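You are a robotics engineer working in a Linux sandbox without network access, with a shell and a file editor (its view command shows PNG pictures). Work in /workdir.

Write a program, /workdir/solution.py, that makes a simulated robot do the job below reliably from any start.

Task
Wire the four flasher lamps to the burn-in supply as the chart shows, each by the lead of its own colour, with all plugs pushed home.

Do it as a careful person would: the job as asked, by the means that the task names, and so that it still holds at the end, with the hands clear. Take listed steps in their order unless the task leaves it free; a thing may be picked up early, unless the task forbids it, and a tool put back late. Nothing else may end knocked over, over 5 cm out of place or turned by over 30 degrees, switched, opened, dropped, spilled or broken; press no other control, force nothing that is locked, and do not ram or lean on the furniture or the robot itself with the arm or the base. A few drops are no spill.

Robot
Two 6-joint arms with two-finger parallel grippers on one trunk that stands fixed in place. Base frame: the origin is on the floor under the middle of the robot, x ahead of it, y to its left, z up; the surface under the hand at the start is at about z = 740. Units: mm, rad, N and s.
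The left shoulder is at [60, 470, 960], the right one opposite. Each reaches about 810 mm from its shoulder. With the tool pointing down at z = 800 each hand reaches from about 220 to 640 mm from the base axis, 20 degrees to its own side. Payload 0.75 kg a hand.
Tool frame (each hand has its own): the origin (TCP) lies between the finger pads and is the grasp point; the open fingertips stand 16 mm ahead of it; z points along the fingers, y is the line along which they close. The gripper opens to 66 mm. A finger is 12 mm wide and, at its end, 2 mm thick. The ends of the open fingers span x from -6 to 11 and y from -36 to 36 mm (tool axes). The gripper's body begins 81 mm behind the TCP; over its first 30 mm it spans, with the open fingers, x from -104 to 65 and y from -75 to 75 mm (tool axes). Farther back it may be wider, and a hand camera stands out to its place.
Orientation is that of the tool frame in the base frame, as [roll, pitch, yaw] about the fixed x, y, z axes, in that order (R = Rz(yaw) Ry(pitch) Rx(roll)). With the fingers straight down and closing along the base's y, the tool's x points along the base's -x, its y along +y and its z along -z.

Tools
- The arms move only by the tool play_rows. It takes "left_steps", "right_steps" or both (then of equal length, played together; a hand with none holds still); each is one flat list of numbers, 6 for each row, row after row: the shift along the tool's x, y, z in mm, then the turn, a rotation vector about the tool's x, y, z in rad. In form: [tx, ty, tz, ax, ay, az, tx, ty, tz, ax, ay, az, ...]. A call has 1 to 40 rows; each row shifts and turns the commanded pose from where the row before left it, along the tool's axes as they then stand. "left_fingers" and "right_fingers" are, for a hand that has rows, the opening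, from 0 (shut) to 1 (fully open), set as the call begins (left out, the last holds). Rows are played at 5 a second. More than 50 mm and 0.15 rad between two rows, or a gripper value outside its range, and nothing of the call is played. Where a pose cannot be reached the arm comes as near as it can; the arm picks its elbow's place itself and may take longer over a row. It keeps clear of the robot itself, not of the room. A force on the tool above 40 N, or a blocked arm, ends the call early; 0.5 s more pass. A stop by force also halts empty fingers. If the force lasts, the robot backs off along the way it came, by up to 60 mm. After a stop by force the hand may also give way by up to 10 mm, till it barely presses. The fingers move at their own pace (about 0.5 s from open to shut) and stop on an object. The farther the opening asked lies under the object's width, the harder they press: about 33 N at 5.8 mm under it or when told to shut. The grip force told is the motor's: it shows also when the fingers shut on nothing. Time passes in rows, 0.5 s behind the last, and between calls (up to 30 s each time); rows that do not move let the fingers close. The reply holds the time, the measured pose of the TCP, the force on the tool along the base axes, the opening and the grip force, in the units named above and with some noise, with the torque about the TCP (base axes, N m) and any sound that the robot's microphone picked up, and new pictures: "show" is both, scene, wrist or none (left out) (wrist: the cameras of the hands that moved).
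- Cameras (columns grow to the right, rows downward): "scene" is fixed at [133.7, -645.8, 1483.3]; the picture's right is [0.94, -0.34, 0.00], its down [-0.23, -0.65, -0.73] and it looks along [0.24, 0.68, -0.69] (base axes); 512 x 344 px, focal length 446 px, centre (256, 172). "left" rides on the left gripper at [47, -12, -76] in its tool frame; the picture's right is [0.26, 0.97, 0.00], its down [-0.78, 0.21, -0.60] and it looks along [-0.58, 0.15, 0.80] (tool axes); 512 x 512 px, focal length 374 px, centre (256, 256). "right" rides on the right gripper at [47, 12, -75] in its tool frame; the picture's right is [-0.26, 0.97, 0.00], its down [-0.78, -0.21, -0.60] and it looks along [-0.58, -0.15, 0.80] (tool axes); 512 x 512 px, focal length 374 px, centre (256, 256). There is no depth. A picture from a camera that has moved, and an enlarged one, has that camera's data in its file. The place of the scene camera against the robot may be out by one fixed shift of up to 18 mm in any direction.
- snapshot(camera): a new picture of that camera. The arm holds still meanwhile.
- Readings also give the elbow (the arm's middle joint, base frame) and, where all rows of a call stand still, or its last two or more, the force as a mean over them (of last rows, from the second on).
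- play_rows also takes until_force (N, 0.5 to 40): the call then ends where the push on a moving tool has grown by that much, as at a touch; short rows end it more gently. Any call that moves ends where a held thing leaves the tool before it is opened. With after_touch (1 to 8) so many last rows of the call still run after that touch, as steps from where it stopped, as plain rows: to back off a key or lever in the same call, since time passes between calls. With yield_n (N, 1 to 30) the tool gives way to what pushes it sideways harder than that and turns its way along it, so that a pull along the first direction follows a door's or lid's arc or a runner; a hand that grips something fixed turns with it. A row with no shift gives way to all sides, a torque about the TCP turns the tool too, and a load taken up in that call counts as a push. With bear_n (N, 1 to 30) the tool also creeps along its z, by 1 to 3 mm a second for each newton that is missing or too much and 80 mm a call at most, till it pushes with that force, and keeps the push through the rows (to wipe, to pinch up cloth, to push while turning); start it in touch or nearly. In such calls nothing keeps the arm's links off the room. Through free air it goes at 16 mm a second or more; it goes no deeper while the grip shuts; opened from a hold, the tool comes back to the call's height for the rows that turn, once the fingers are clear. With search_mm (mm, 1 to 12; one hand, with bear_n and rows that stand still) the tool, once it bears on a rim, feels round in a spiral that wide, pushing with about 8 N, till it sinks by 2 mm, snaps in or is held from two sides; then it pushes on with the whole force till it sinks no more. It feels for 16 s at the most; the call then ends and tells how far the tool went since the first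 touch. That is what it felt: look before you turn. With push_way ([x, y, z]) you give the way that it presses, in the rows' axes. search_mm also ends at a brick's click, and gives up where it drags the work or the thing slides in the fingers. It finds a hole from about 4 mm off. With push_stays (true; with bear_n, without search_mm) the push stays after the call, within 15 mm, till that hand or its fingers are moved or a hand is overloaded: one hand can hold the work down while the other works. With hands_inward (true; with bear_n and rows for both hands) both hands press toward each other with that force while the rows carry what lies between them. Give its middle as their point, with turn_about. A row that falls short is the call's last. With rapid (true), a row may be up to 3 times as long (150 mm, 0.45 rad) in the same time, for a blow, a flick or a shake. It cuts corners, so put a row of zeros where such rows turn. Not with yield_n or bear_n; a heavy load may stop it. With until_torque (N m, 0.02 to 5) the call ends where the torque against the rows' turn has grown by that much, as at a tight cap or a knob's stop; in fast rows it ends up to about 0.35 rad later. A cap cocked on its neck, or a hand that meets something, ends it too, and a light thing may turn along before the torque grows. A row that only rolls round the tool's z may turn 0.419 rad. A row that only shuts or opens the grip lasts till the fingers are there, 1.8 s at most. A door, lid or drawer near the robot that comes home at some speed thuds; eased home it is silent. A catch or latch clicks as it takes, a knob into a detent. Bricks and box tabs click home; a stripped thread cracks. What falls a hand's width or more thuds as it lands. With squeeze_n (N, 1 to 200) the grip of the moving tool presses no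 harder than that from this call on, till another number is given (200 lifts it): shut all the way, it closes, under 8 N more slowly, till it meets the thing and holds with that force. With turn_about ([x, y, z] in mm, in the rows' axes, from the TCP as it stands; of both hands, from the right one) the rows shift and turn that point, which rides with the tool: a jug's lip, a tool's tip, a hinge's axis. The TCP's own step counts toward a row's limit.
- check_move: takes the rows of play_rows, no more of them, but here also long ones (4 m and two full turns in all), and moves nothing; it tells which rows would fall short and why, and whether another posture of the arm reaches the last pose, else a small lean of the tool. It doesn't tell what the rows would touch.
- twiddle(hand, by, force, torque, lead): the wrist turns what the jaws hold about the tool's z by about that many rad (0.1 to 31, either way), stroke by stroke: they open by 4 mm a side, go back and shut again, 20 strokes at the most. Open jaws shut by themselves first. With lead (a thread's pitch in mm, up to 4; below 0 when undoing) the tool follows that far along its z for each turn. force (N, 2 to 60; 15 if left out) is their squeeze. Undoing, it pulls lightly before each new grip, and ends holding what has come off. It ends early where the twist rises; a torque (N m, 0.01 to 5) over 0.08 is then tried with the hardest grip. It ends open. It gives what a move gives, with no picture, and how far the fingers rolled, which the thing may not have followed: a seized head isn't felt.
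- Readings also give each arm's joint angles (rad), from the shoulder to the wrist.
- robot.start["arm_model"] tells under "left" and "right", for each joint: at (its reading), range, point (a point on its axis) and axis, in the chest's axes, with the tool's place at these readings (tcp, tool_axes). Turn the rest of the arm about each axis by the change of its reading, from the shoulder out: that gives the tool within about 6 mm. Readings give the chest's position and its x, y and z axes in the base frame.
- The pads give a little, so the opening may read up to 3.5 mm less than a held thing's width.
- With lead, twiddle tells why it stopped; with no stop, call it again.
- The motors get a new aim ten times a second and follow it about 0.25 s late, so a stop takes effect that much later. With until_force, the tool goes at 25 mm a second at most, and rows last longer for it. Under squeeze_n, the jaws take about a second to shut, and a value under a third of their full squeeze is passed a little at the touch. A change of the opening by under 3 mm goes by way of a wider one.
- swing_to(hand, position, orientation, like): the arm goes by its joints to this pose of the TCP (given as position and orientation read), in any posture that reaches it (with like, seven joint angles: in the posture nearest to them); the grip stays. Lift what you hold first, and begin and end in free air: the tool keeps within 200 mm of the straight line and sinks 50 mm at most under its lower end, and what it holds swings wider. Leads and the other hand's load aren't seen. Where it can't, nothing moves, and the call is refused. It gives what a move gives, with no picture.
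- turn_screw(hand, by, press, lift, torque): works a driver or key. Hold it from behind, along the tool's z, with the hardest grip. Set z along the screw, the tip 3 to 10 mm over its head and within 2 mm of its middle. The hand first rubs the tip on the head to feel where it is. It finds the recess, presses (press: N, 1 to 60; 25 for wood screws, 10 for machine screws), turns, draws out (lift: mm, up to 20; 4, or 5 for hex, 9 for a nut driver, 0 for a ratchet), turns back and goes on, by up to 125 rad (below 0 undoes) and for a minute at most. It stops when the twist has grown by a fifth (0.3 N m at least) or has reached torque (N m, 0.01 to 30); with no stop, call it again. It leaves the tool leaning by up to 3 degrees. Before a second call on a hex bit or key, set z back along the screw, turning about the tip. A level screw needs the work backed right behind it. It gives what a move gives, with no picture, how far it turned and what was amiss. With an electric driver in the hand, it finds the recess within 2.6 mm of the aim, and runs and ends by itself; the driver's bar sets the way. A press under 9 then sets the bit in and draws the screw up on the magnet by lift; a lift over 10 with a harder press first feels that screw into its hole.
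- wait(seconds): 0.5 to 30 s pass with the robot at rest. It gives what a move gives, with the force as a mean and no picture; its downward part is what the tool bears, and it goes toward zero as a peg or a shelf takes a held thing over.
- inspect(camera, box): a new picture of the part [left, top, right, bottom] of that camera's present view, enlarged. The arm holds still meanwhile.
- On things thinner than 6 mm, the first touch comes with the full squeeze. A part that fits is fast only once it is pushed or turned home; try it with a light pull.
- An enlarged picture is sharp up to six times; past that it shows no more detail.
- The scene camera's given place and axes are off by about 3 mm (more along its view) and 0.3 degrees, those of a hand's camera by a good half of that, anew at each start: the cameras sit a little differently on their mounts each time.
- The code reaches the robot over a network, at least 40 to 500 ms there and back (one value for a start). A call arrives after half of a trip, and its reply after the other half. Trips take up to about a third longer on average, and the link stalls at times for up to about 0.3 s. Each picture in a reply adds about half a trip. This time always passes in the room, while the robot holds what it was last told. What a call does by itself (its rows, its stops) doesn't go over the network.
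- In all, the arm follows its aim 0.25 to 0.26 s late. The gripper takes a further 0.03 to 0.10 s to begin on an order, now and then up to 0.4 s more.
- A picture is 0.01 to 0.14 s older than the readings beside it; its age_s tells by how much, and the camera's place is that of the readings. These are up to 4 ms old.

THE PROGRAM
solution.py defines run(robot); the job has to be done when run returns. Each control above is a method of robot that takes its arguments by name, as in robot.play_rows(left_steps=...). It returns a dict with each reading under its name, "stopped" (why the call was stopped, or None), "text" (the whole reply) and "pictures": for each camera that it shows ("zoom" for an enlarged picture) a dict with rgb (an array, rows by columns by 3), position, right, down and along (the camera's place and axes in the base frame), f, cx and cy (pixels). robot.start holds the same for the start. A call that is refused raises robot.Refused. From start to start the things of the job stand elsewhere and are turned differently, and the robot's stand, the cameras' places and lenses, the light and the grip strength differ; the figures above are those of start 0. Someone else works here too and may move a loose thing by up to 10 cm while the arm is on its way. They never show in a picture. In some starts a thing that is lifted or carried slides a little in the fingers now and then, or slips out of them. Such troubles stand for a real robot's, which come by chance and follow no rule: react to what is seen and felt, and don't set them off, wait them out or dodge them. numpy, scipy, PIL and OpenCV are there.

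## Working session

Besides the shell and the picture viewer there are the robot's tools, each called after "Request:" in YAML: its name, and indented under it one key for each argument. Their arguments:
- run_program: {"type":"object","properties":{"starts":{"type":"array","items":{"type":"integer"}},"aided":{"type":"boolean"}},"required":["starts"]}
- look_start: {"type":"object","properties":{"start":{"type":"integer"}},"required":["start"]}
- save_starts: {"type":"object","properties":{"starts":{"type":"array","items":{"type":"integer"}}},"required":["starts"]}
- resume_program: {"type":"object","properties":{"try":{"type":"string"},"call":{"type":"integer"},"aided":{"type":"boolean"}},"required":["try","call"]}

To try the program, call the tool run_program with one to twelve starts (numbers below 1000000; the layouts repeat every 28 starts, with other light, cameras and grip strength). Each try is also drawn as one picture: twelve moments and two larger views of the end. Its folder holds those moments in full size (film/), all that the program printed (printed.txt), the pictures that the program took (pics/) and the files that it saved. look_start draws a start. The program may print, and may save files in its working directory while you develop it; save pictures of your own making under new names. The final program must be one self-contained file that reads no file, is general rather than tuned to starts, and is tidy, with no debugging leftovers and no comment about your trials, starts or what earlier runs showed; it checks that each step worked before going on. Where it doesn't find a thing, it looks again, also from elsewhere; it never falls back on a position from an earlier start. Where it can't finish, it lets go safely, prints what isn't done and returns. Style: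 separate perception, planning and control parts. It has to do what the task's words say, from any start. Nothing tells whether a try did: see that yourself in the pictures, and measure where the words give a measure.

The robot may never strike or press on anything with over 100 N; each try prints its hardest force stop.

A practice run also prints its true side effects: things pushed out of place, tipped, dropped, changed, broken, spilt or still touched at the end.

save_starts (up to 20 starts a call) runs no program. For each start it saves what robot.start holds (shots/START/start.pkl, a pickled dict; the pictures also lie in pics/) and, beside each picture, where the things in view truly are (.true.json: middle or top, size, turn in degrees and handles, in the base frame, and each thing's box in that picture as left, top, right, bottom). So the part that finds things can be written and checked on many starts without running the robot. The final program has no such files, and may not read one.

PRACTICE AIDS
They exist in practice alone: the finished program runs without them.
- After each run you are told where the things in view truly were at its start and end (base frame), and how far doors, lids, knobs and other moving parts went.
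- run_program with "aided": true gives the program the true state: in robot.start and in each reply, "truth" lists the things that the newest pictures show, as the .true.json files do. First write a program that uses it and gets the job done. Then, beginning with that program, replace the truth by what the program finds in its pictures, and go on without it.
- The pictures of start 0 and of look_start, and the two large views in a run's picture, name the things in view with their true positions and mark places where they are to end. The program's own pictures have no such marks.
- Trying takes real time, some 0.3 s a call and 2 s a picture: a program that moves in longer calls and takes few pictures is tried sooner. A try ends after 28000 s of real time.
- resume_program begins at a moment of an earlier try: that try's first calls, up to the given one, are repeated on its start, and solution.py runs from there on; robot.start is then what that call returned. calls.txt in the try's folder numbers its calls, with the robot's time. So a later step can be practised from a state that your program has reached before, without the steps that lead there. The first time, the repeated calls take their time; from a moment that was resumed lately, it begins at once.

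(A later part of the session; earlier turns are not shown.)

```bash
cd /workdir; cat src/e_fixture.py src/k_plan.py
```

```text
# ======================================================================================
# Perception: supply, lamps and chart
# ======================================================================================

SOCKET_HEIGHT, SOCKET_PITCH, SOCKET_RADIUS = 36.0, 44.0, 3.5
STRIPE_SIZE, STRIPE_DROP = (11, 54), 26.5    # a lamp's coloured stripe, and how far it lies under the socket


@dataclass(eq=False)
class Socket:
    kind: str
    colour: str
    point: np.ndarray
    filled: bool = False
    roll: float = 0.0

    def __str__(self):
        return f"the {self.colour} lead's socket on the {self.kind}"


def upright_grid(frame, ys, zs):
    """Points of a frame's yz plane, with z down the rows and y along them."""
    y, z = np.meshgrid(ys, zs)
    return frame.to_world(np.stack([np.zeros_like(y), y, z], -1))


def mosaic(views, grid, normal, layers):
    """Blends layers(view) of all views on a flat grid, the sharpest views counting most."""
    sums, total = 0.0, 1e-12
    for view in views:
        shown, *images = view.drape(grid, *layers(view))
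        weight = shown * view.sharpness(grid, normal) ** 2
        sums, total = sums + np.array(images) * weight, total + weight
    return np.float32(sums / total), total > 1e-6


def front_planes(points):
    """Upright planes that face the robot and hold many points of the room, the fullest first."""
    height = points[:, 2] - TABLE_GUESS
    flat = points[(height > 5) & (height < 90) & (np.abs(points[:, 0] - 500) < 160), :2]
    while len(flat) >= 8:
        best = np.zeros(len(flat), bool)
        for slope in np.arange(-0.3, 0.301, 0.004):
            x = flat[:, 0] - slope * flat[:, 1]
            near = np.abs(x[:, None] - x) < 1.5
            best = max(best, near[near.sum(1).argmax()], key=np.sum)
        if best.sum() < 8:
            return
        for reach in (1.5, 1.0, 0.7):
            line = np.polyfit(flat[best, 1], flat[best, 0], 1)
            miss = np.abs(np.polyval(line, flat[:, 1]) - flat[:, 0])
            best = miss <= max(reach, np.sort(miss)[7])
        yield Pose([line[1], 0, 0], rot_z(-np.arctan(line[0])))
        flat = flat[miss > 3]


def socket_likeness(grey, kind, pitch):
    """How much each pixel looks like the middle of a dark hole of the supply, or of a lamp's light ring."""
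    half = int(5.4 / pitch)
    beyond = np.hypot(*np.mgrid[-half:half + 1, -half:half + 1]) * pitch - SOCKET_RADIUS
    pattern = np.tanh(beyond / 0.5) if kind == "supply" else np.exp(-(beyond / 0.6) ** 2)
    grain = np.random.default_rng(0).normal(0, 0.003, grey.shape)
    padded = np.pad(np.float32(grey + grain), half, "edge")
    if kind == "lamp":
        padded -= cv2.GaussianBlur(padded, (0, 0), 1.5 / pitch)
        pattern -= cv2.GaussianBlur(pattern, (0, 0), 1.5 / pitch)
    return cv2.matchTemplate(padded, np.float32(pattern), cv2.TM_CCOEFF_NORMED)


def peak(image, grid, allowed=True):
    """The grid point of the highest allowed pixel, and its value."""
    at = np.unravel_index(np.argmax(np.where(allowed, image, -np.inf)), image.shape)
    return grid[at], float(image[at])


def find_front(views, points):
    """The supply's sockets from left to right and each lamp's socket by colour, as far as they are seen."""
    pitch = 0.5
    for plane in front_planes(points):
        grid = upright_grid(plane, np.arange(520, -520, -pitch), TABLE_GUESS + np.arange(62, -12, -pitch))
        (grey, *colours), _ = mosaic(views, grid, -plane.R[:, 0],
                                     lambda view: [view.grey] + [view.colour(c) for c in COLOURS])
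        holes = socket_likeness(grey, "supply", pitch)
        places = (1.5 - np.arange(4)) * SOCKET_PITCH
        near = ndimage.maximum_filter(holes, 9)
        middle, score = peak(np.min([np.roll(near, int(y / pitch), 1) for y in places], 0), grid)
        if score < 0.7:
            continue
        supply = [peak(holes, grid, np.linalg.norm(grid - middle - y * plane.R[:, 1], axis=-1) < 6)[0] for y in places]
        rings, lamps = socket_likeness(grey, "lamp", pitch), {}
        for colour, layer in zip(COLOURS, colours):
            stripe = ndimage.uniform_filter(layer, [int(side / pitch) for side in STRIPE_SIZE])
            stripe = np.roll(stripe, -int(STRIPE_DROP / pitch), 0)
            allowed = (stripe > 0.4) & (np.abs(grid[..., 2] - middle[2]) < 9) & (rings > 0.4)
            if allowed.any():
                lamps[colour] = peak(rings + stripe, grid, allowed)[0]
        return supply, lamps
    return [], {}


def bench_frame(supply, lamps):
    """The frame on the table under the middle of the supply's front: x into the supply, y along the sockets."""
    points = np.array(supply + list(lamps.values()))
    along = np.linalg.svd(points - points.mean(0))[2][0]
    along *= np.sign(along[1])
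    into = unit(np.cross(along, UP))
    up = np.cross(into, along)
    return Pose(np.mean(supply, 0) - SOCKET_HEIGHT * up, np.array([into, along, up]).T)


def read_chart(views, bench):
    """The colours of the chart's rows from the top, which is from socket 1 on; None if the views don't agree."""
    grid = upright_grid(bench * Pose([200, 0, 0]), np.arange(330, -330, -1.0), np.arange(300, -30, -1.0))
    votes = Counter()
    for view in views:
        shown, hsv, *colours = view.drape(grid, view.hsv, *[view.colour(c) for c in COLOURS])
        paper = shown & (hsv[..., 1] < 0.16) & (hsv[..., 2] > 0.6 * np.percentile(view.hsv[..., 2], 97))
        between = np.roll(paper, 7, 0) & np.roll(paper, -7, 0)
        lines = [ndimage.binary_opening(ndimage.binary_dilation(between & (layer > 0.3), np.ones((3, 1))),
                                        np.ones((1, 11))) for layer in colours]
        for column in np.flatnonzero(np.all([line.any(0) for line in lines], 0)):
            rows = np.array([np.median(np.flatnonzero(line[:, column])) for line in lines])
            gaps = np.diff(np.sort(rows))
            if gaps.min() > max(20, 0.6 * gaps.max()):
                votes[tuple(COLOURS[k] for k in np.argsort(rows))] += 1
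    for order, count in votes.most_common(1):
        if count >= 25 and count > 0.8 * sum(votes.values()):
            return order
    return None


def find_socket(view, socket, near):
    """The socket's middle in a close view, within a few mm of near; None if it does not show."""
    pitch = 0.15
    steps = np.arange(11, -11, -pitch)
    grid = upright_grid(Pose(near), steps, steps)
    likeness = socket_likeness(view.drape(grid, view.grey)[1], socket.kind, pitch)
    point, score = peak(likeness, grid, np.linalg.norm(grid - near, axis=-1) < 5.5)
    return point if score > {"supply": 0.7, "lamp": 0.45}[socket.kind] else None


# ======================================================================================
# Planning
# ======================================================================================

GRIP_DEPTH = 12.5    # how far ahead of the TCP a plug's axis lies between the fingers
CARRY_HEIGHT = 62.0
HAND_LIFT = 115.0    # raised by this, an empty hand passes over supply and lamps
LEAD_SPAN = 290.0    # how far a plug may be taken from its lead's other plug
AIRBORNE = 105.0    # so far from the fronts, the cable of a plug that is in hangs above the table
ARC = np.array([[0, 1], [-37, 1], [-100, 0.72], [-160, 0.4], [-195, 0]])    # a wired lead: x, and its share of the span
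REGRIP_COST = 1.6


def mirrored(side, x, y, z, yaw, tilt):
    """A pose of the left hand, or its mirror image for the right one."""
    sign = 1 if side == "left" else -1
    return Pose([x, sign * y, z], tool_axes(sign * yaw, tilt))


def viewpoints(model, side, target, distances, count, taken):
    """Tool poses that look at a target, from postures unlike each other and those taken."""
    sign, options, taken = (1 if side == "left" else -1), [], list(taken)
    for yaw, tilt, roll, distance in itertools.product(np.linspace(-1.1, 1.1, 9), (-0.1, 0.15, 0.4, 0.65),
                                                       np.linspace(-0.5, 0.5, 5), distances):
        axes = tool_axes(yaw, tilt, roll)
        pose = Pose(target - axes @ model.mount.to_world([0, 0, distance]), axes)
        in_base = model.base.inv() * pose
        x, y, z = in_base.to_world(hand_points(66)).T
        if (np.all(z > TABLE_GUESS + np.where(x > 420, 150, 90)) and in_base.p[0] > 220 and sign * in_base.p[1] > -30
                and model.margin(pose) > 0.12):
            options.append((model.joints_for(pose), pose))
    for _ in range(min(count, len(options))):
        q, pose = max(options, key=lambda option: min(
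            np.linalg.norm((option[0] - other) * [2, 1.5, 1.5, 1, 1.5, 0.6]) for other in taken))
        taken.append(q)
        yield pose


@dataclass
class Hold:
    """A way to take a lead: by the plug's body, or by its cable."""
    side: str
    place: Pose
    tool: Pose
    on_body: bool
    name: tuple
    cost: float


@dataclass
class Move:
    """Take a plug by this hold and bring it to this pose: into a socket, or onto the table."""
    plug: Plug
    hold: Hold
    goal: Pose
    socket: Socket
    cost: float


def tool_on(place, tilt, lean, depth):
    """The tool pose with the fingers on both sides of a place's x axis."""
    axes = tool_axes(place.yaw, tilt, lean)
    return Pose(place.p - depth * axes[:, 2], axes)


USUAL_HOLD = tool_on(Pose([-GRIP_BACK, 0, 0]), 0.35, 0, GRIP_DEPTH).inv()    # a plug's pose in the tool frame


class Planner:
    """Chooses the next move in the bench frame, from what the arms can reach and what lies in the way."""

    def __init__(self, models, sockets):
        self.models, self.sockets = models, sockets
        self.failures, self.cleared = Counter(), Counter()
        self.errand, self.laid = None, []    # the socket being worked toward, and where its plug has been laid

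    def forget_failures(self, colour):
        """Holds that failed are worth a new try once their lead lies differently."""
        self.failures = Counter({name: count for name, count in self.failures.items() if name[0] != colour})

    def obstacles(self, but=None):
        """Boxes, as their low and high corners, round the supply, the lamps and the plugs that are in."""
        boxes = [((0, -96, 0), (160, 96, 85))]
        for socket in self.sockets:
            x, y, z = socket.point
            if socket.kind == "lamp":
                boxes += [((x, y - 30, 0), (x + 60, y + 30, 59)), ((x + 6, y - 24, 59), (x + 54, y + 24, 108))]
            if socket.filled and socket is not but:
                boxes.append(((x - PLUG_BOOT, y - 7, z - 7), (x, y + 7, z + 7)))
        return np.array(boxes, float)

    def clearance(self, tool, opening, but=None):
        points, boxes = tool.to_world(hand_points(opening))[:, None], self.obstacles(but)
        return np.linalg.norm(np.maximum(np.maximum(boxes[:, 0] - points, points - boxes[:, 1]), 0), axis=2).min()

    def strain(self, side, tools):
        """The cost of these poses for an arm: small well within its reach, endless beyond it."""
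        margin = min(self.models[side].margin(tool) for tool in tools)
        return np.inf if margin < 0.01 else max(0.0, 0.2 - margin) * 4

    def table_cost(self, side, tool, opening):
        """The cost of coming down to the table in this pose."""
        cost = self.strain(side, [tool, tool.shifted(HAND_LIFT * UP)])
        if cost < np.inf:
            clearance = min(self.clearance(tool.shifted(height * UP), opening) for height in (0, 15, 30, 50, 75))
            cost += np.inf if clearance < 2 else max(0.0, 8 - clearance) * 0.2
        return cost

    def body_holds(self, plug, table, tilts):
        place = place_on(plug.pose, GRIP_BACK)
        for side, tilt, lean in itertools.product(SIDES if plug.share else (), tilts, (0, -0.22, 0.22)):
            tool, name = tool_on(place, tilt, lean, GRIP_DEPTH), (plug.colour, "body", side)
            cost = (self.table_cost(side, tool, 24) + abs(tilt - 0.35) + 4 * abs(lean)
                    + 8 * table.crossing(plug.colour, place) + 2 * self.failures[name])
            if cost < np.inf:
                yield Hold(side, place, tool, True, name, cost)

    def cable_holds(self, plug, table):
        places = [place_on(plug.pose, 32)] + list(table.cable_behind(plug))[1::2]
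        for k, place in list(enumerate(places))[0 if plug.share else 1:]:
            for side, tilt, lean in itertools.product(SIDES, (0, 0.3, -0.3), (0, -0.25, 0.25, -0.5, 0.5)):
                tool, name = tool_on(place, tilt, lean, 14 if k else 13), (plug.colour, k, side)
                cost = (self.table_cost(side, tool, 16) + 2 + 0.4 * k + 2 * abs(tilt) + 2 * abs(lean)
                        + 8 * table.crossing(plug.colour, place) + 2 * self.failures[name])
                if cost < np.inf:
                    yield Hold(side, place, tool, False, name, cost)

    def way_in(self, side, held, socket):
        """The best roll for a plug held like this to go into a socket, with its cost."""
        best = (0.0, np.inf)
        for roll in np.linspace(-0.6, 0.6, 13):
            tools = [Pose(socket.point + offset, rot_x(roll)) * held.inv()
                     for offset in ((3, 0, 0), (-25, 0, 0), (-80, 0, CARRY_HEIGHT - SOCKET_HEIGHT))]
            cost = self.strain(side, tools) + 3 * roll ** 2
            if cost < best[1]:
                clearance = self.clearance(tools[0].shifted([-3, 0, 0]), 18, socket)
                cost += np.inf if clearance < 2 else max(0.0, 5 - clearance) * 0.2
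                best = min(best, (roll, cost), key=lambda option: option[1])
        return best

    def turn_cost(self, side, first, second):
        """Grows with the hand's turn between two poses, which would curl the lead if it went the long way round."""
        start, end = (self.models[side].joints_for(tool) for tool in (first, second))
        yaws = np.unwrap([self.models[side].tool(start + (end - start) * k / 4).yaw for k in range(5)])
        return 0.2 * abs(yaws[-1] - yaws[0]) + 4 * (abs(yaws[-1] - yaws[0]) > np.pi)

    def direct(self, plug, socket, table):
        """The best move that puts a plug into a socket with one hand; None if there is none."""
        best = None
        for hold in sorted(self.body_holds(plug, table, (0.35, 0.5, 0.65)), key=lambda hold: hold.cost):
            if best and best.cost < hold.cost:
                break
            held = held_by(hold.tool, plug.pose)
            roll, cost = self.way_in(hold.side, held, socket)
            if cost < np.inf:
                goal = Pose(socket.point, rot_x(roll))
                cost += hold.cost + self.turn_cost(hold.side, hold.tool, goal * held.inv())
                if not best or cost < best.cost:
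                    best = Move(plug, hold, goal, socket, cost)
        return best

    def partner(self, socket):
        return next(other for other in self.sockets if other.colour == socket.colour and other is not socket)

    def room_left(self, socket, points):
        """How far these points of the table stay clear of the cable that will come with a plug in this socket."""
        other = self.partner(socket)
        x = np.arange(0, ARC[-1, 0], -3.0)
        if socket.kind == "lamp" or other.filled:
            middle, half = (socket.point[1] + other.point[1]) / 2, (socket.point[1] - other.point[1]) / 2
            y = half * np.interp(-x, -ARC[:, 0], ARC[:, 1])
            x, y = np.tile(x, 2), middle + np.r_[y, -y]
        else:
            x = x[x > 25 - AIRBORNE]
            y = socket.point[1]
        needed = np.interp(-x, (AIRBORNE - 40, AIRBORNE + 20), (42, 20))
        return np.min(np.hypot(points[..., :1] - x, points[..., 1:2] - y) - needed, -1)

    def anchor(self, plug, plugs):
        """Where the other end of a plug's lead is."""
        ends = [socket.point - [PLUG_BOOT, 0, 0] for socket in self.sockets
                if socket.colour == plug.colour and socket.filled]
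        return ends[0] if ends else (mate_of(plug, plugs) or plug).pose.p

    def spots(self, plug, socket, table, anchor, onward):
        """Free places on the table for a plug, with their costs, the cheapest first.

        Onward, they lie on the plug's way to the socket; else they are clear of the cable that will come there.
        """
        x, y, yaw = (axis.ravel() for axis in np.meshgrid(np.arange(-235, 1 - AIRBORNE, 13.0), np.arange(-285, 286, 15.0),
                                                          np.linspace(-1.75, 1.75, 11)))
        points, along = np.stack([x, y, np.full_like(x, PLUG_HALF)], 1), np.stack([np.cos(yaw), np.sin(yaw), 0 * x], 1)
        grips, way = points - GRIP_BACK * along, np.linalg.norm(points - plug.pose.p, axis=1)
        room = np.min([table.at(table.room, points + s * along) for s in (6, -8, -22, -36)], 0)
        cost = (0.5 * (np.abs(wrap(yaw - plug.pose.yaw)) + np.abs(yaw) - abs(plug.pose.yaw)) + 0.2 * np.abs(yaw)
                + 0.1 * np.maximum(0, 28 - room) + 0.02 * np.maximum(0, -200 - grips[:, 0]))
        fit = (room > 14) & (grips[:, 0] > -240) & (np.linalg.norm(points - 40 * along - anchor, axis=1) < LEAD_SPAN)
        if onward:
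            cost += 0.002 * (way + np.linalg.norm(points - socket.point, axis=1)
                             - np.linalg.norm(plug.pose.p - socket.point))
        else:
            cost += 0.008 * way
            fit &= (self.room_left(socket, grips) > 12) & (way > (25 if plug.share else 70))
        for before in self.laid:
            cost += 0.6 * (np.linalg.norm(points - before, axis=1) < 45)
        return [(Pose(points[k], rot_z(yaw[k])), cost[k]) for k in np.flatnonzero(fit)[np.argsort(cost[fit])]]

    def to_table(self, plug, socket, table, anchor, onward, bound=np.inf):
        """The best move, if cheaper than bound, that lays a plug down: where a hand can take it onward, or aside."""
        holds = sorted([*self.body_holds(plug, table, (0.35, 0.6, 0.1, -0.2)), *self.cable_holds(plug, table)],
                       key=lambda hold: hold.cost)
        holds = list({hold.name: hold for hold in reversed(holds)}.values())[::-1][:6]
        last_leg = {side: self.way_in(side, USUAL_HOLD, socket)[1] if onward else 0.0 for side in SIDES}
        best = None
        for spot, spot_cost in self.spots(plug, socket, table, anchor, onward)[:1500] if holds else []:
            if REGRIP_COST + spot_cost + min(hold.cost for hold in holds) + min(last_leg.values()) >= bound:
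                break
            next_cost = min(last_leg[side] + self.strain(side, [(spot * USUAL_HOLD.inv()).shifted(HAND_LIFT * UP)])
                            for side in SIDES)
            for hold in holds:
                cost = REGRIP_COST + spot_cost + next_cost + hold.cost
                if cost < bound:
                    tool = spot * place_on(plug.pose, 0).inv() * hold.tool
                    cost += self.table_cost(hold.side, tool, 24)
                    if cost < bound and (cost := cost + self.turn_cost(hold.side, hold.tool, tool)) < bound:
                        best, bound = Move(plug, hold, spot, None, cost), cost
        return best

    def best_move(self, plug, socket, table, anchor):
        """Straight into the socket, or by way of the table where that is much easier."""
        direct = self.direct(plug, socket, table)
        bound = direct.cost - len(self.laid) * (socket is self.errand) if direct else np.inf
        if bound < REGRIP_COST:
            return direct
        return self.to_table(plug, socket, table, anchor, plug.share > 0, bound) or direct

    def in_the_way(self, plug, socket, plugs):
        """The other plugs on which the cable would come to lie, those nearest to the fronts first."""
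        dragged = mate_of(plug, plugs) if socket.kind == "lamp" else None
        others = [other for other in plugs if other not in (plug, dragged) and self.cleared[other.colour] < 4
                  and self.room_left(socket, other.pose.to_world([-GRIP_BACK, 0, 0])) < 0]
        return sorted(others, key=lambda other: -other.pose.p[0])

    def delay(self, plug, socket, plugs, buried):
        """A cost that sets the order: top leads before those under them, and those near the fronts before others."""
        other, mate = self.partner(socket), mate_of(plug, plugs)
        cost = 4 * (plug.colour in buried) + sum(0.7 + 3 * (p.colour in buried) for p in self.in_the_way(plug, socket, plugs))
        if socket is self.errand and (not self.laid or np.linalg.norm(plug.pose.p - self.laid[-1]) < 80):
            cost -= 4
        if other.filled:
            return cost + 2.5
        begun = sum(s.filled and not self.partner(s).filled for s in self.sockets)
        cost += 1 + begun + 1.5 * (socket.kind == "lamp") - max(plug.pose.p[0], (mate or plug).pose.p[0]) / 40
        if mate:
            springs_to_edge = mate.pose.p[0] < min(-165, plug.pose.p[0] - 10)
            cost += 6 * crosses_itself(plug, mate, socket, other) + 4 * springs_to_edge
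        return cost

    def next_move(self, plugs, table):
        """The cheapest move that brings the job on, or one that first clears a plug out of that move's way."""
        waiting = {socket.colour for socket in self.sockets if not socket.filled}
        buried = {lower for lower, upper in table.overlaps() if upper in waiting}
        tasks = sorted([(self.delay(plug, socket, plugs, buried), plug, socket) for plug in plugs
                        for socket in self.sockets if socket.colour == plug.colour and not socket.filled],
                       key=lambda task: task[0])
        log('tasks', [(round(float(d), 1), p.colour[0], int(p.pose.p[0]), s.kind[0]) for d, p, s in tasks[:5]])
        best, least = None, np.inf
        for delay, plug, socket in tasks:
            move = self.best_move(plug, socket, table, self.anchor(plug, plugs)) if delay < least else None
            if move and delay + move.cost / 2 < least:
                best, least = (move, socket), delay + move.cost / 2
        if best is None:
            return None
        move, socket = best
        if socket is not self.errand:
            self.errand, self.laid = socket, []
        for other in self.in_the_way(move.plug, socket, plugs):
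            aside = self.to_table(other, socket, table, self.anchor(other, plugs), False, 9.0)
            if aside:
                self.cleared[other.colour] += 1
                return aside
        if move.socket is None:
            self.laid.append(move.goal.p)
        return move


def mate_of(plug, plugs):
    return next((other for other in plugs if other.colour == plug.colour and other is not plug), None)


def place_on(plug, back):
    """The level frame on the axis of a lying plug, so far behind its front face."""
    x, y, z = plug.to_world([-back, 0, 0])
    return Pose([x, y, max(z, PLUG_HALF - 1)], rot_z(plug.yaw))


def held_by(tool, plug):
    """A plug's pose in the frame of the tool that shuts on it: the fingers centre it and turn its sides to theirs."""
    seen = tool.inv() * plug
    along = unit(seen.R[:, 0] * [1, 0, 1])
    return Pose(seen.p * [1, 0, 1], np.array([along, [0, 1, 0], np.cross(along, [0, 1, 0])]).T)


def crosses_itself(plug, mate, socket, other):
    """Whether a lead would end in a curl with this plug in this socket and its mate in the other."""
    on_left = np.cross(plug.pose.R[:, 0] + mate.pose.R[:, 0], plug.pose.p - mate.pose.p)[2] > 0
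    return on_left != (socket.point[1] > other.point[1])
```

```bash
cd /workdir; cat src/m_arm.py src/y_job.py hooks.py dev.py
```

```text
# ======================================================================================
# Control: one arm
# ======================================================================================

class Failed(Exception):
    """A step did not work; the message says which."""


class Arm:
    """Moves one soft arm through true poses, and keeps track of the aim that its rows add to."""

    FULL_OPENING = 66.0
    FRICTION = np.array([0.004, 0.013, 0.006, 0.002, 0.002, 0.003])
    RESOLUTION = np.array([0.0008, 0.0012, 0.0015, 0.003, 0.002, 0.004])    # the least turn worth asking for
    LEARNING = np.array([0.9, 1.0, 0.9, 0.7, 0.7, 0.7])
    STIFFNESS = np.array([90.0, 265.0, 227.0, 40.0, 60.0, 10.0])    # N m per rad

    def __init__(self, robot, side):
        self.robot, self.side = robot, side
        start = robot.start
        self.kin = Kinematics(start["arm_model"][side], start["chest position"])
        self.read(start)
        self.aim = self.q.copy()
        self.bias = np.zeros(6)
        self.gains = np.ones(3)
        self.model = ArmModel(self.kin, self.kin.forward(self.q).inv() * pose_of(start["pictures"][side]))
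        self.lookout = self.kin.inverse(mirrored(side, 325, 290, 1065, -1.68, -0.3))

    def read(self, reply):
        side = self.side
        self.reply = reply
        self.reading = Pose(reply[side + "_position"],
                            Rotation.from_euler("xyz", reply[side + "_orientation"]).as_matrix())
        q = self.kin.inverse(self.reading)
        self.q = np.array(reply[side + "_joint angles"])[Kinematics.JOINTS] if q is None else q
        self.width = reply[side + "_gripper_width"]
        self.force = np.array(reply.get(side + "_mean force", reply[side + "_force"]), float)

    @property
    def pose(self):
        return self.model.tool(self.q)

    def view_of(self, reply, name):
        """A reply's picture at its true pose. The picture's own axes give the newest angles of the wrist."""
        if self.side + "_position" in reply:
            self.read(reply)
        view = View(reply["pictures"][name], self.side, self.q, self.gains)
        axes = view.pose.R @ self.model.mount.R.T
        q = self.kin.inverse(Pose(self.reading.p + self.kin.hand * (axes - self.reading.R)[:, 2], axes))
        if q is not None:
            view.q = self.q = q
        view.pose = self.model.camera(view.q)
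        for sign, shift in itertools.product((1, -1), ((2, 0, 2), (-2, -2, 2))):
            view.hide(self.pose.to_world(finger_points(self.width, sign) + np.multiply(shift, [1, sign, 1])))
        return view

    def look(self):
        return self.view_of(self.robot.snapshot(camera=self.side), self.side)

    def zoom(self, point, span):
        """An enlarged picture that covers span mm around a point."""
        lens = self.robot.start["pictures"][self.side]
        size = lens["rgb"].shape[0]
        x, y, z = self.model.camera(self.q).to_local(point)
        half = int(np.clip(lens["f"] * span / max(z, 30) / 2, size / 12, size / 2))
        u, v = np.clip(np.array([lens["cx"], lens["cy"]]) + lens["f"] * np.array([x, y]) / max(z, 30), half, size - half)
        box = [int(u) - half, int(v) - half, int(u) + half, int(v) + half]
        return self.view_of(self.robot.inspect(camera=self.side, box=box), "zoom")

    def send(self, rows, opening=None, **options):
        options[self.side + "_steps"] = [float(x) for row in rows for x in row]
        if opening is not None:
            options[self.side + "_fingers"] = float(np.clip(opening / self.FULL_OPENING, 0, 1))
        try:
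            self.read(self.robot.play_rows(**options))
        except self.robot.Refused as refusal:
            self.aim = self.q.copy()
            raise Failed(f"a move of the {self.side} arm was refused: {refusal}") from None
        if self.reply["stopped"] or any("out of reach" in key for key in self.reply):
            self.aim = self.q.copy()
            log('STOP', self.pose.p, self.force, self.width)
            raise Failed(f"the {self.side} arm was stopped: {self.reply['stopped'] or 'out of reach'}")

    def play(self, aims, rest=1, **options):
        """Leads the aim through these postures, in rows as long as they may be."""
        path = [self.aim]
        for aim in aims:
            path += self.joint_path(path[-1], aim, 48.0, 0.145)
        poses = [self.kin.forward(aim) for aim in path]
        steps = [before.inv() * after for before, after in zip(poses, poses[1:])]
        rows = [np.r_[step.p, log_rot(step.R)] for step in steps] + [np.zeros(6)] * rest
        self.aim = path[-1]
        for first in range(0, len(rows), 40):
            self.send(rows[first:first + 40], **options)

    def joint_path(self, start, goal, shift, turn):
        """Even steps to the goal, each within this shift and turn of the tool."""
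        count = 1
        while True:
            path = [start + (goal - start) * k / count for k in range(count + 1)]
            poses = [self.kin.forward(q) for q in path]
            need = max(max(np.linalg.norm(b.p - a.p) / shift, np.linalg.norm(log_rot(a.R.T @ b.R)) / turn)
                       for a, b in zip(poses, poses[1:]))
            if need <= 1:
                return path[1:]
            count = max(count + 1, int(count * need))

    def posture(self, pose):
        q = self.model.joints_for(pose)
        if self.kin.margin(q) < -0.07:
            raise Failed(f"the {self.side} hand can't reach a pose on its way")
        return q

    def line(self, start, pose, step):
        """Postures that take the tool straight to a pose, turning it as the joints would on their own way there."""
        origin, postures = self.model.tool(start).p, self.joint_path(start, self.posture(pose), step, 0.11)
        for k, q in enumerate(postures, 1):
            straight = self.model.joints_for(Pose(origin + (pose.p - origin) * k / len(postures), self.model.tool(q).R))
            fit = self.kin.margin(straight) > min(0, self.kin.margin(q)) and np.abs(straight - q).max() < 0.6
            yield straight if fit else q

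    def move(self, *poses, step=30.0, **options):
        """Through true poses. Each joint is aimed ahead by its friction and by the sag it last showed."""
        start, aims = self.q, []
        at, lag, way = self.q, self.aim - self.q, np.zeros(6)
        for pose in poses:
            for q in self.line(at, pose, step):
                turns = np.abs(q - at) > self.RESOLUTION
                way = np.where(turns, np.sign(q - at), way)
                lag = np.where(turns, self.bias + way * self.friction(q), lag)
                aims.append(q + lag)
                at = q
        self.play(aims, **options)
        gain = 1.0 if np.abs(at - start)[:3].max() > 0.1 else 0.6
        self.bias += gain * self.LEARNING * np.clip(at - self.q, -0.015, 0.015) * (way != 0)

    def press(self, pose, point, force):
        """Aims at a pose, and beyond it by what the soft joints need for that point to push with this force.

        The arm is several times stiffer along its reach than across it, so a plain shift would push askew.
        """
        q = self.posture(pose)
        way = np.sign(self.posture(pose.shifted(np.asarray(force) / 20)) - q)
        aim = q + self.bias + way * self.friction(q) + self.model.torques(q, point, force) / self.STIFFNESS
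        self.play(self.joint_path(self.aim, aim, 9.0, 0.11), rest=2)

    def friction(self, q):
        """By how much each turning joint trails its aim; the shoulder's share grows with the reach."""
        reach = np.hypot(*(self.kin.chain(q)[1][3] - self.kin.shoulder)[:2])
        return self.FRICTION * [1, reach / 500, 1, 1, 1, 1]

    def withdraw(self):
        """Opens the hand and takes it to its lookout, high over its own half of the table."""
        self.move(self.model.tool(self.lookout), step=42.0, opening=self.FULL_OPENING, rest=2)

    def grip(self, opening, rows=3, **options):
        self.send([np.zeros(6)] * rows, opening, **options)
        return self.width


class Job:
    """Looks at the table, makes the next move, and looks again, until all plugs are home."""

    MOST_MOVES = 45

    def __init__(self, robot):
        self.arms = {side: Arm(robot, side) for side in SIDES}
        self.sockets, self.planner = [], None
        self.phantoms = []    # plugs that were not there at a close look

    @property
    def open_sockets(self):
        return [socket for socket in self.sockets if not socket.filled]

    def closer_views(self):
        """Pictures of the table from nearer and from other sides than the lookouts."""
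        views = []
        for side, arm in self.arms.items():
            target = np.array([-140, 90 if side == "left" else -90, 0])
            for pose in viewpoints(arm.model, side, target, (230, 280), 2, [arm.lookout]):
                arm.move(pose, step=42.0, rest=2, show="wrist")
                views.append(arm.view_of(arm.reply, side))
            arm.withdraw()
        return views

    def find_plugs(self, table):
        wanted = Counter(socket.colour for socket in self.open_sockets)
        return [plug for colour, count in wanted.items() for plug in table.plugs(colour, count, self.phantoms)]

    def look(self, closely):
        """The table and the loose plugs on it; one that stays hidden is stood for by the end of its cable."""
        views = [arm.look() for arm in self.arms.values()]
        for socket in self.sockets:
            if socket.filled and shows_empty(views, socket):
                print(f"The plug has come out of {socket}.")
                socket.filled = False
        table = Table(views, self.sockets)
        plugs = self.find_plugs(table)
        if closely or len(plugs) < len(self.open_sockets):
            table = Table(views + self.closer_views(), self.sockets)
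            plugs = self.find_plugs(table)
        for colour in Counter(s.colour for s in self.open_sockets) - Counter(plug.colour for plug in plugs):
            ends = [plug.pose for plug in plugs if plug.colour == colour]
            ends += [Pose(socket.point) for socket in self.sockets if socket.colour == colour and socket.filled]
            stand_in = table.loose_end(colour, ends[0].to_world([-PLUG_BOOT - 8, 0, 0]) if ends else None)
            plugs += [stand_in] if stand_in else []
        return table, plugs

    def make(self, move):
        arm, colour = self.arms[move.hold.side], move.plug.colour
        try:
            held = pick_up(arm, move.plug, move.hold, self.planner)
            if move.socket:
                Insertion(arm, move.socket, held, self.planner).run()
            else:
                lay_down(arm, move.goal, held)
            self.planner.forget_failures(colour)
            self.phantoms = [plug for plug in self.phantoms if plug.colour != colour]
        except Failed as trouble:
            print(f"Trying again, as {trouble}.")
            self.planner.failures[move.hold.name] += 1
            if isinstance(trouble, NotThere) and move.hold.on_body:
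                self.phantoms.append(move.plug)
            let_go(arm)
        arm.withdraw()

    def wire(self):
        stuck = False
        for _ in range(self.MOST_MOVES):
            table, plugs = self.look(closely=stuck)
            move = self.planner.next_move(plugs, table)
            note_table(self, table, plugs, move)
            if not self.open_sockets or (stuck and move is None):
                break
            stuck = move is None
            if move:
                self.make(move)
        for socket in self.sockets:
            if socket.filled:
                views = [arm.zoom(socket.point - [15, 0, 0], 90) for arm in self.arms.values()]
                pose, share = seated_plug(views, socket)
                log('seated', socket.colour, socket.kind, pose.p - socket.point, share)
                keep('seated', views[int(socket.point[1] < 0)], pose)

    def run(self):
        self.sockets = survey(self.arms)
        self.planner = Planner({side: arm.model for side, arm in self.arms.items()}, self.sockets)
        checkpoint(self)
        self.wire()
        log('DONE', [str(s) for s in self.open_sockets])


"""dev-only hooks, injected into core"""
import sys,pickle,time; sys.path.insert(0,'/workdir')
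import core,dev
from dev import *
np.set_printoptions(precision=1)
TIMES=open('times.txt','a'); LOG=open('log.txt','a'); N=[0]; CALLS=[0]; T0=time.time()
def log(*a): print(*[round(x,2) if isinstance(x,float) else x for x in a],file=LOG,flush=True)
def keep(name,view,pose=None,hole=None):
    N[0]+=1; im=view.rgb.copy()
    if pose is not None: im=draw_plug(view,pose,im)
    if hole is not None:
        t=np.linspace(0,6.3,30); cv2.polylines(im,[np.int32(view.project(hole+np.stack([0*t,4.6*np.cos(t),4.6*np.sin(t)],1)))],True,(255,128,0))
    Image.fromarray(im[::-1,::-1]).save(f'k{N[0]:03d}_{name}.jpg',quality=88)
    view.layers.clear(); pickle.dump((view,pose,hole),open(f'k{N[0]:03d}_{name}.pkl','wb'))
def checkpoint(job):
    st={s:{k:v for k,v in a.__dict__.items() if k not in('robot','reply')} for s,a in job.arms.items()}
    rest={k:v for k,v in job.__dict__.items() if k!='arms'}
    pickle.dump((st,rest,job.arms['left'].robot.start),open(f'ck_{CALLS[0]}.pkl','wb'))
def note_table(job,table,plugs,move):
    N[0]+=1; im=draw_table(table,plugs,[move.goal] if move else [])
    Image.fromarray(im).save(f'k{N[0]:03d}_table.jpg',quality=85)
    for v in table.views: v.layers.clear()
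    pickle.dump((table.views,job.sockets,job.planner),open(f'k{N[0]:03d}_table.pkl','wb')); checkpoint(job)
    log(f'== k{N[0]} call {CALLS[0]} t {time.time()-T0:.0f}',' '.join(f'{p.colour[0]}({p.pose.p[0]:.0f},{p.pose.p[1]:.0f},{p.pose.yaw*57.3:.0f}|{p.share:.2f})' for p in plugs))
    if move: log('MOVE',move.plug.colour,move.plug.pose.p,move.hold.name,round(move.hold.cost,1),'->',move.socket.kind if move.socket else (move.goal.p,round(move.goal.yaw*57.3)),'cost',round(move.cost,1))
def hprint(*a): log('PRINT',*a); print(*a)
for f in (log,keep,checkpoint,note_table): setattr(core,f.__name__,f)
core.print=hprint
class Counting:
    def __init__(s,r,start=None): s._r=r; s.start=start or r.start; s.Refused=r.Refused
    def __getattr__(s,k):
        f=getattr(s._r,k)
        def g(**kw):
            t=time.time(); r=f(**kw); CALLS[0]+=1; print(CALLS[0],k,round(time.time()-t,1),round(t-T0),r.get('time_s'),kw.get('show'),file=TIMES,flush=True)
            e={k:v for k,v in extra(r).items() if k not in('stops so far','taken') and 'times;' not in k and v!='snap'}
            if e: log('   !!',CALLS[0],e)
            return r
        return g
def resume(robot,path):
    st,rest,start=pickle.load(open(path,'rb')); CALLS[0]=int(path.split('_')[-1][:-4])
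    job=core.Job(Counting(robot,start))
    for s in st: job.arms[s].__dict__.update(st[s])
    job.__dict__.update(rest); job.planner.models={s:a.model for s,a in job.arms.items()}
    return job
import sys,pickle,time; sys.path.insert(0,'/workdir')
from core import *
np.set_printoptions(precision=2,suppress=True,linewidth=170)
def arms_cal(robot,start):
    A={s:Arm(robot,s) for s in SIDES}
    m=pickle.load(open(f'/workdir/runs/005_start{start}/calib.pkl','rb'))[0]
    for s in SIDES: A[s].model.errors=m[s].errors
    return A
from PIL import Image
def draw_plug(v,pose,im=None,k=1):
    import core
    if im is None: im=cv2.resize(v.rgb,None,fx=k,fy=k,interpolation=cv2.INTER_CUBIC)
    for part,c in ((core.BODY_POINTS,(255,255,255)),(core.BOOT_POINTS,(255,0,255)),(core.PIN_POINTS,(0,255,255))):
        h=hull_of(v,pose,part)[1]; cv2.polylines(im,[np.int32(np.clip((h+.5)*k-.5,-5000,5000)*16)],True,c,1,cv2.LINE_AA,4)
    return im
def save(ims,cols=4,size=None,out='/workdir/tmp/s.png',flip=True,labels=None):
    ims=[np.ascontiguousarray(i[::-1,::-1] if flip else i) for i in ims]
    if size: ims=[cv2.resize(i,(size,size*i.shape[0]//i.shape[1]),interpolation=cv2.INTER_AREA) for i in ims]
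    for i,l in zip(ims,labels or []): cv2.putText(i,str(l),(3,14),0,.45,(255,255,0),1,cv2.LINE_AA)
    cols=min(cols,len(ims))
    while len(ims)%cols: ims.append(np.zeros_like(ims[0]))
    Image.fromarray(np.vstack([np.hstack(ims[i:i+cols]) for i in range(0,len(ims),cols)])).save(out)
class Resumed:
    """robot with the original start's model and the resumed readings"""
    def __init__(s,robot,start):
        s._r=robot; s0=pickle.load(open(f'/workdir/shots/{start}/start.pkl','rb')); s.start=s0; s.now=robot.start
    def __getattr__(s,k): return getattr(s._r,k)
def gains_for(start):
    log=pickle.load(open(f'/workdir/runs/005_start{start}/log.pkl','rb'))
    return {s:white_gains([r['pictures'][s]['rgb'] for r in log if s in r['pictures']]) for s in SIDES}
BASEKEYS=set('stopped text time_s pictures truth'.split())
def extra(r): return {k:v for k,v in r.items() if k not in BASEKEYS and not k.startswith(('left_','right_','chest')) and 'allow a turn' not in k}
def plot(series,w=700,h=170,marks=(),title=''):
    im=np.full((h,w,3),255,np.uint8); lo=min(np.min(s) for s in series); hi=max(np.max(s) for s in series)+1e-9
    X=lambda i,n:int(30+i*(w-35)/max(n-1,1)); Y=lambda v:int(h-6-(v-lo)/(hi-lo)*(h-12))
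    step=10**np.floor(np.log10(hi-lo)); step/=2 if (hi-lo)/step<3 else 1
    for v in np.arange(np.ceil(lo/step),hi/step)*step:
        cv2.line(im,(30,Y(v)),(w,Y(v)),(220,220,220)); cv2.putText(im,'%g'%v,(0,Y(v)+4),0,.35,(0,0,0),1,cv2.LINE_AA)
    for m in marks: cv2.line(im,(X(m,len(series[0])),0),(X(m,len(series[0])),h),(200,230,200))
    for s,c in zip(series,((0,0,255),(255,0,0),(0,160,0),(200,0,200),(0,0,0))):
        p=np.int32([(X(i,len(s)),Y(v)) for i,v in enumerate(s)]); cv2.polylines(im,[p],False,c,1,cv2.LINE_AA)
        for x in p: cv2.circle(im,tuple(int(t) for t in x),2,c,-1)
    cv2.putText(im,title,(35,12),0,.4,(0,0,0),1,cv2.LINE_AA)
    return im
def draw_table(tb,PL,extra_poses=()):
    cols=dict(red=(255,40,40),yellow=(255,230,0),green=(0,220,60),blue=(60,110,255))
    im=np.clip(sum(tb.layers[c][...,None]*np.array(cols[c]) for c in COLOURS)+40*tb.seen[...,None],0,255).astype(np.uint8)
    px=lambda P:np.int32((np.asarray(P)[...,:2]-tb.CORNER)[...,::-1])
    for p in PL:
        cv2.polylines(im,[px(p.pose.to_world([(9,0,0),(0,6,0),(-25,6,0),(-25,-6,0),(0,-6,0)]))],True,(255,255,255))
        for c in tb.cable_behind(p): cv2.circle(im,tuple(px(c.p).tolist()),1,(255,0,255),-1)
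    for p in extra_poses: cv2.polylines(im,[px(p.to_world([(9,0,0),(0,6,0),(-25,6,0),(-25,-6,0),(0,-6,0)]))],True,(0,255,255))
    return np.ascontiguousarray(im[::-1,::-1])
```

```bash
cd /workdir; cat src/n_skills.py; cat sh.py ed.py
```

```text
# ======================================================================================
# Control: the steps of the job
# ======================================================================================

def survey(arms):
    """Calibrates both arms on pictures of the bench, finds the sockets and reads the chart.

    From then on the arms move in the bench frame. Returns the sockets.
    """
    models = {side: arm.model for side, arm in arms.items()}
    views, supply = [], []
    for arm in arms.values():
        arm.withdraw()
    for attempt in range(5):
        for side, arm in arms.items():
            sign = 1 if side == "left" else -1
            if supply:
                sights = [(np.mean(supply, 0) + [10, sign * 200, 20], (200, 260, 320), 2),
                          (np.mean(supply, 0) + [20, 0, 30], (190, 250, 310), 3)]
            else:
                sights = [([580, sign * 60 * attempt, TABLE_GUESS + 70], (340, 400, 460), 5)]
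            for target, distances, count in sights:
                taken = [arm.lookout] + [view.q for view in views if view.side == side]
                for pose in viewpoints(arm.model, side, target, distances, count, taken):
                    arm.move(pose, step=42.0, rest=2, show="wrist")
                    views.append(arm.view_of(arm.reply, side))
            arm.withdraw()
            arm.gains[:] = white_gains([view.rgb for view in views if view.side == side])
        for view in views:
            view.layers.clear()
        points, fits = calibrate(models, views, feature_tracks(views))
        views_used = [view for view, count in zip(views, fits) if count >= 20]
        supply, lamps = find_front(views_used, points)
        log('survey', len(points), fits.astype(int), len(supply), list(lamps))
        if len(lamps) == 4 and min(sum(view.side == side for view in views_used) for side in SIDES) >= 7:
            bench = bench_frame(supply, lamps)
            order = read_chart(views_used, bench)
            if order:
                for model in models.values():
                    model.base = bench.inv()
                return [Socket(kind, colour, bench.to_local(point)) for colour, supply_point in zip(order, supply)
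                        for kind, point in (("supply", supply_point), ("lamp", lamps[colour]))]
    raise Failed("the supply, the four lamps and the chart were not all found")


BODY_WIDTHS = (9.0, 14.2)    # what the opening reads on a plug, held by its sides or askew
LEAST_WIDTH = 0.8    # under this, the fingers hold not even a cable


class NotThere(Failed):
    """A close look did not show what the look from afar had shown."""


def pick_up(arm, plug, hold, planner):
    """Takes a lead by a hold, aimed anew from close by, and lifts it. Returns the plug's pose in the tool frame."""
    opening = 24 if hold.on_body else 16
    roomy = min(planner.clearance(hold.tool.shifted(height * UP), 40) for height in (48, 70, 95)) > 3
    arm.move(hold.tool.shifted(HAND_LIFT * UP), hold.tool.shifted(48 * UP), opening=40 if roomy else opening, rest=2)
    view = arm.zoom(hold.place.p, 80)
    if hold.on_body:
        pose, share = fit_lying_plug([view], plug.colour, plug.pose.shifted(max(0, PLUG_HALF - plug.pose.p[2]) * UP))
        place = place_on(pose, GRIP_BACK) if share > 0.4 else None
        log('hover', share, plug.pose.to_local(pose.p), pose.p[2], log_rot(pose.R.T @ rot_z(pose.yaw)) * 57.3)
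    else:
        pose, place = None, find_cable(view, plug.colour, hold.place)
        log('hover cable', place and hold.place.to_local(place.p))
    keep('hover', view, pose)
    if place is None:
        raise NotThere(f"the {plug.colour} lead is not where it was seen")
    tool = place * hold.place.inv() * hold.tool
    arm.move(tool.shifted(18 * UP), opening=opening, step=15.0)
    arm.move(tool.shifted(9 * UP))
    arm.move(tool, step=5.0)
    if np.linalg.norm(arm.pose.p - tool.p) > 2:
        log('again', tool.to_local(arm.pose.p))
        arm.move(tool)
    miss = tool.to_local(arm.pose.p)
    width = arm.grip(0)
    log('grip', miss, width)
    if not (BODY_WIDTHS[0] if hold.on_body else LEAST_WIDTH) < width < BODY_WIDTHS[1]:
        raise Failed(f"the fingers shut to {width:.1f} mm, which is not the {plug.colour} lead")
    held = held_by(arm.pose, pose) if hold.on_body else hold.tool.inv() * place_on(plug.pose, 0)
    arm.move(arm.pose.shifted(12 * UP), arm.pose.shifted([min(0, -70 - arm.pose.p[0]), 0, CARRY_HEIGHT - PLUG_HALF]),
             step=14.0)
    check_hold(arm, BODY_WIDTHS[0] if hold.on_body else LEAST_WIDTH)
    return held


def check_hold(arm, least):
    if arm.width < least:
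        raise Failed(f"the lead slipped in the {arm.side} hand")


def lay_down(arm, spot, held):
    """Brings what the hand holds to a pose on the table, and lets go there.

    A plug that hangs by its cable is drawn backward on its way down, so that it lies stretched out.
    """
    tool = spot * held.inv()
    ahead = spot.R[:, 0] * (arm.width < BODY_WIDTHS[0]) * 20
    arm.move(tool.shifted((CARRY_HEIGHT - PLUG_HALF) * UP + ahead), step=22.0)
    check_hold(arm, LEAST_WIDTH)
    arm.move(tool.shifted(14 * UP + ahead / 2), step=15.0)
    arm.move(tool.shifted(2 * UP), step=6.0)
    arm.grip(22)
    arm.move(tool.shifted(30 * UP), tool.shifted(HAND_LIFT * UP))


def let_go(arm):
    """Lays down what the hand still holds, away from the sockets, and raises the hand."""
    with suppress(Failed):
        if arm.pose.p[2] > 35 and LEAST_WIDTH < arm.width < BODY_WIDTHS[1]:
            arm.move(arm.pose.shifted([min(0, -AIRBORNE - 25 - arm.pose.p[0]), 0, 0]), step=12.0)
            arm.move(arm.pose.shifted(min(0, (28 if arm.width > BODY_WIDTHS[0] else 50) - arm.pose.p[2]) * UP), step=8.0)
    with suppress(Failed):
        arm.grip(max(arm.width, 20))
        arm.move(arm.pose.shifted(max(0, HAND_LIFT - arm.pose.p[2]) * UP), step=20.0)


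class Insertion:
    """Guides a plug in the hand into its socket, by the hand's camera and then by feel."""

    VIEW_GAP = 15.0    # from this far before the socket, its rim shows beyond the plug

    def __init__(self, arm, socket, held, planner):
        self.arm, self.socket, self.held, self.planner = arm, socket, held, planner
        self.hole, self.roll = socket.point.copy(), 0.0

    @property
    def tip(self):
        """Where the pin's tip is, from the middle of the socket's mouth."""
        return (self.arm.pose * self.held).to_world(PIN_TIP) - self.hole

    def tool_at(self, depth, y=0.0, z=0.0):
        return Pose(self.hole + [depth - PIN, y, z], rot_x(self.roll)) * self.held.inv()

    def choose_roll(self):
        self.roll, cost = self.planner.way_in(self.arm.side, self.held, self.socket)
        if cost == np.inf:
            raise Failed(f"the plug lies so in the hand that it can't go into {self.socket}")

    def sight(self):
        """Comes up to the socket and measures both it and the plug in one picture. False if they need a new look."""
        arm = self.arm
        _, y, z = rot_x(self.roll)[:, 1] * (-3 if arm.side == "left" else 3)
        arm.move(self.tool_at(-38, y, z + 5), self.tool_at(-self.VIEW_GAP, y, z), step=15.0, rest=2)
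        check_hold(arm, BODY_WIDTHS[0])
        view = arm.zoom((arm.pose * self.held).to_world([-3, 0, 0]), 62)
        pose, share = fit_held_plug(view, self.socket.colour, arm.pose * self.held, askew=arm.width > 11.9)
        hole = find_socket(view, self.socket, self.hole)
        change = (arm.pose * self.held).inv() * pose
        log('sight', round(share, 2), change.p, log_rot(change.R) * 57.3, 'hole', None if hole is None else hole - self.socket.point, 'roll', round(self.roll, 2))
        keep('sight', view, pose, hole)
        if share < 0.4:
            raise Failed(f"the {self.socket.colour} plug does not show between the fingers")
        self.held = arm.pose.inv() * pose
        if np.linalg.norm(change.to_world(PIN_TIP) - PIN_TIP) > 5.5:
            self.choose_roll()
            return False
        if hole is not None:
            self.hole = hole
        return True

    def push(self, force, depth, aside=(0, 0)):
        tool = self.tool_at(depth, *aside)
        self.arm.press(tool, (tool * self.held).to_world(PIN_TIP), [force, 0, 0])
        log('   push', force, self.tip, round(self.arm.force[0]), self.arm.reply.get("heard") or '')
        return "snap" in str(self.arm.reply.get("heard"))

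    def enter(self, aside):
        """Leads the pin in and pushes, harder step by step. True once it has snapped home."""
        for depth in (-9, -5, -2):
            self.arm.move(self.tool_at(depth, *aside))
        log('   before', self.tip)
        snapped = self.push(2, 2.5, aside)
        for force in (6, 10, 13, 17, 21):
            depth, *here = self.tip
            if snapped or (force > 13 and depth < 2.5):
                break
            snapped = self.push(force, depth + 1.5, here if depth > 2.5 else aside)
        return snapped

    def holds(self):
        """Pushes a last time, and tries the plug with a light pull."""
        depth, *here = self.tip
        self.push(13, depth + 0.5, here)
        depth, *here = self.tip
        self.push(-5, depth, here)
        held = self.tip[0] > depth - 1.5
        self.push(0, depth, here)
        return held

    def run(self):
        arm = self.arm
        self.choose_roll()
        arm.move(self.tool_at(-70, 0, CARRY_HEIGHT - SOCKET_HEIGHT), step=22.0)
        for aside in ((0, 0), (0, 0), (0, 0), (0, 1.3), (0, -1.3), (1.3, 0), (-1.3, 0)):
            if not self.sight():
                continue
            if self.enter(aside) and self.holds():
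                self.socket.filled, self.socket.roll = True, self.roll
                arm.grip(19)
                arm.move(arm.pose.nudged([0, 0, -22, 0, 0, 0]), step=8.0)
                arm.move(arm.pose.shifted([-30, 0, 70]))
                return
            depth, *here = self.tip
            if depth < 2.5:
                self.hole[0] += np.clip(depth, -2, 2)
            self.push(-3, -6, here)
        raise Failed(f"the plug would not go into {self.socket}")


"""contact sheet: sh.py run pattern [cols size] [from to]"""
import sys,glob,re; from dev import *
run=sys.argv[1]; pat=sys.argv[2]; cols=int(sys.argv[3]) if len(sys.argv)>3 else 4; size=int(sys.argv[4]) if len(sys.argv)>4 else 320
lo,hi=(int(sys.argv[5]),int(sys.argv[6])) if len(sys.argv)>6 else (0,999)
fs=[f for f in sorted(glob.glob(f'runs/{run}/k*_{pat}.jpg')) if lo<=int(re.search(r'/k(\d+)',f)[1])<=hi]
ims=[np.array(Image.open(f).convert('RGB')) for f in fs]
if pat=='table': ims=[i[:330,130:910] for i in ims]
save(ims,cols,size,flip=False,labels=[f.split('/')[1][4:]+' '+f.split('/')[-1][:4] for f in fs])
def sub(path,*pairs):
    s=open(path).read()
    for a,b in zip(pairs[::2],pairs[1::2]):
        assert s.count(a)==1,(path,a,s.count(a))
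        s=s.replace(a,b)
    open(path,'w').write(s)
def cut(path,start,end,new):
    s=open(path).read(); i=s.index(start); j=s.index(end,i) if end else len(s)
    open(path,'w').write(s[:i]+new+s[j:])
```

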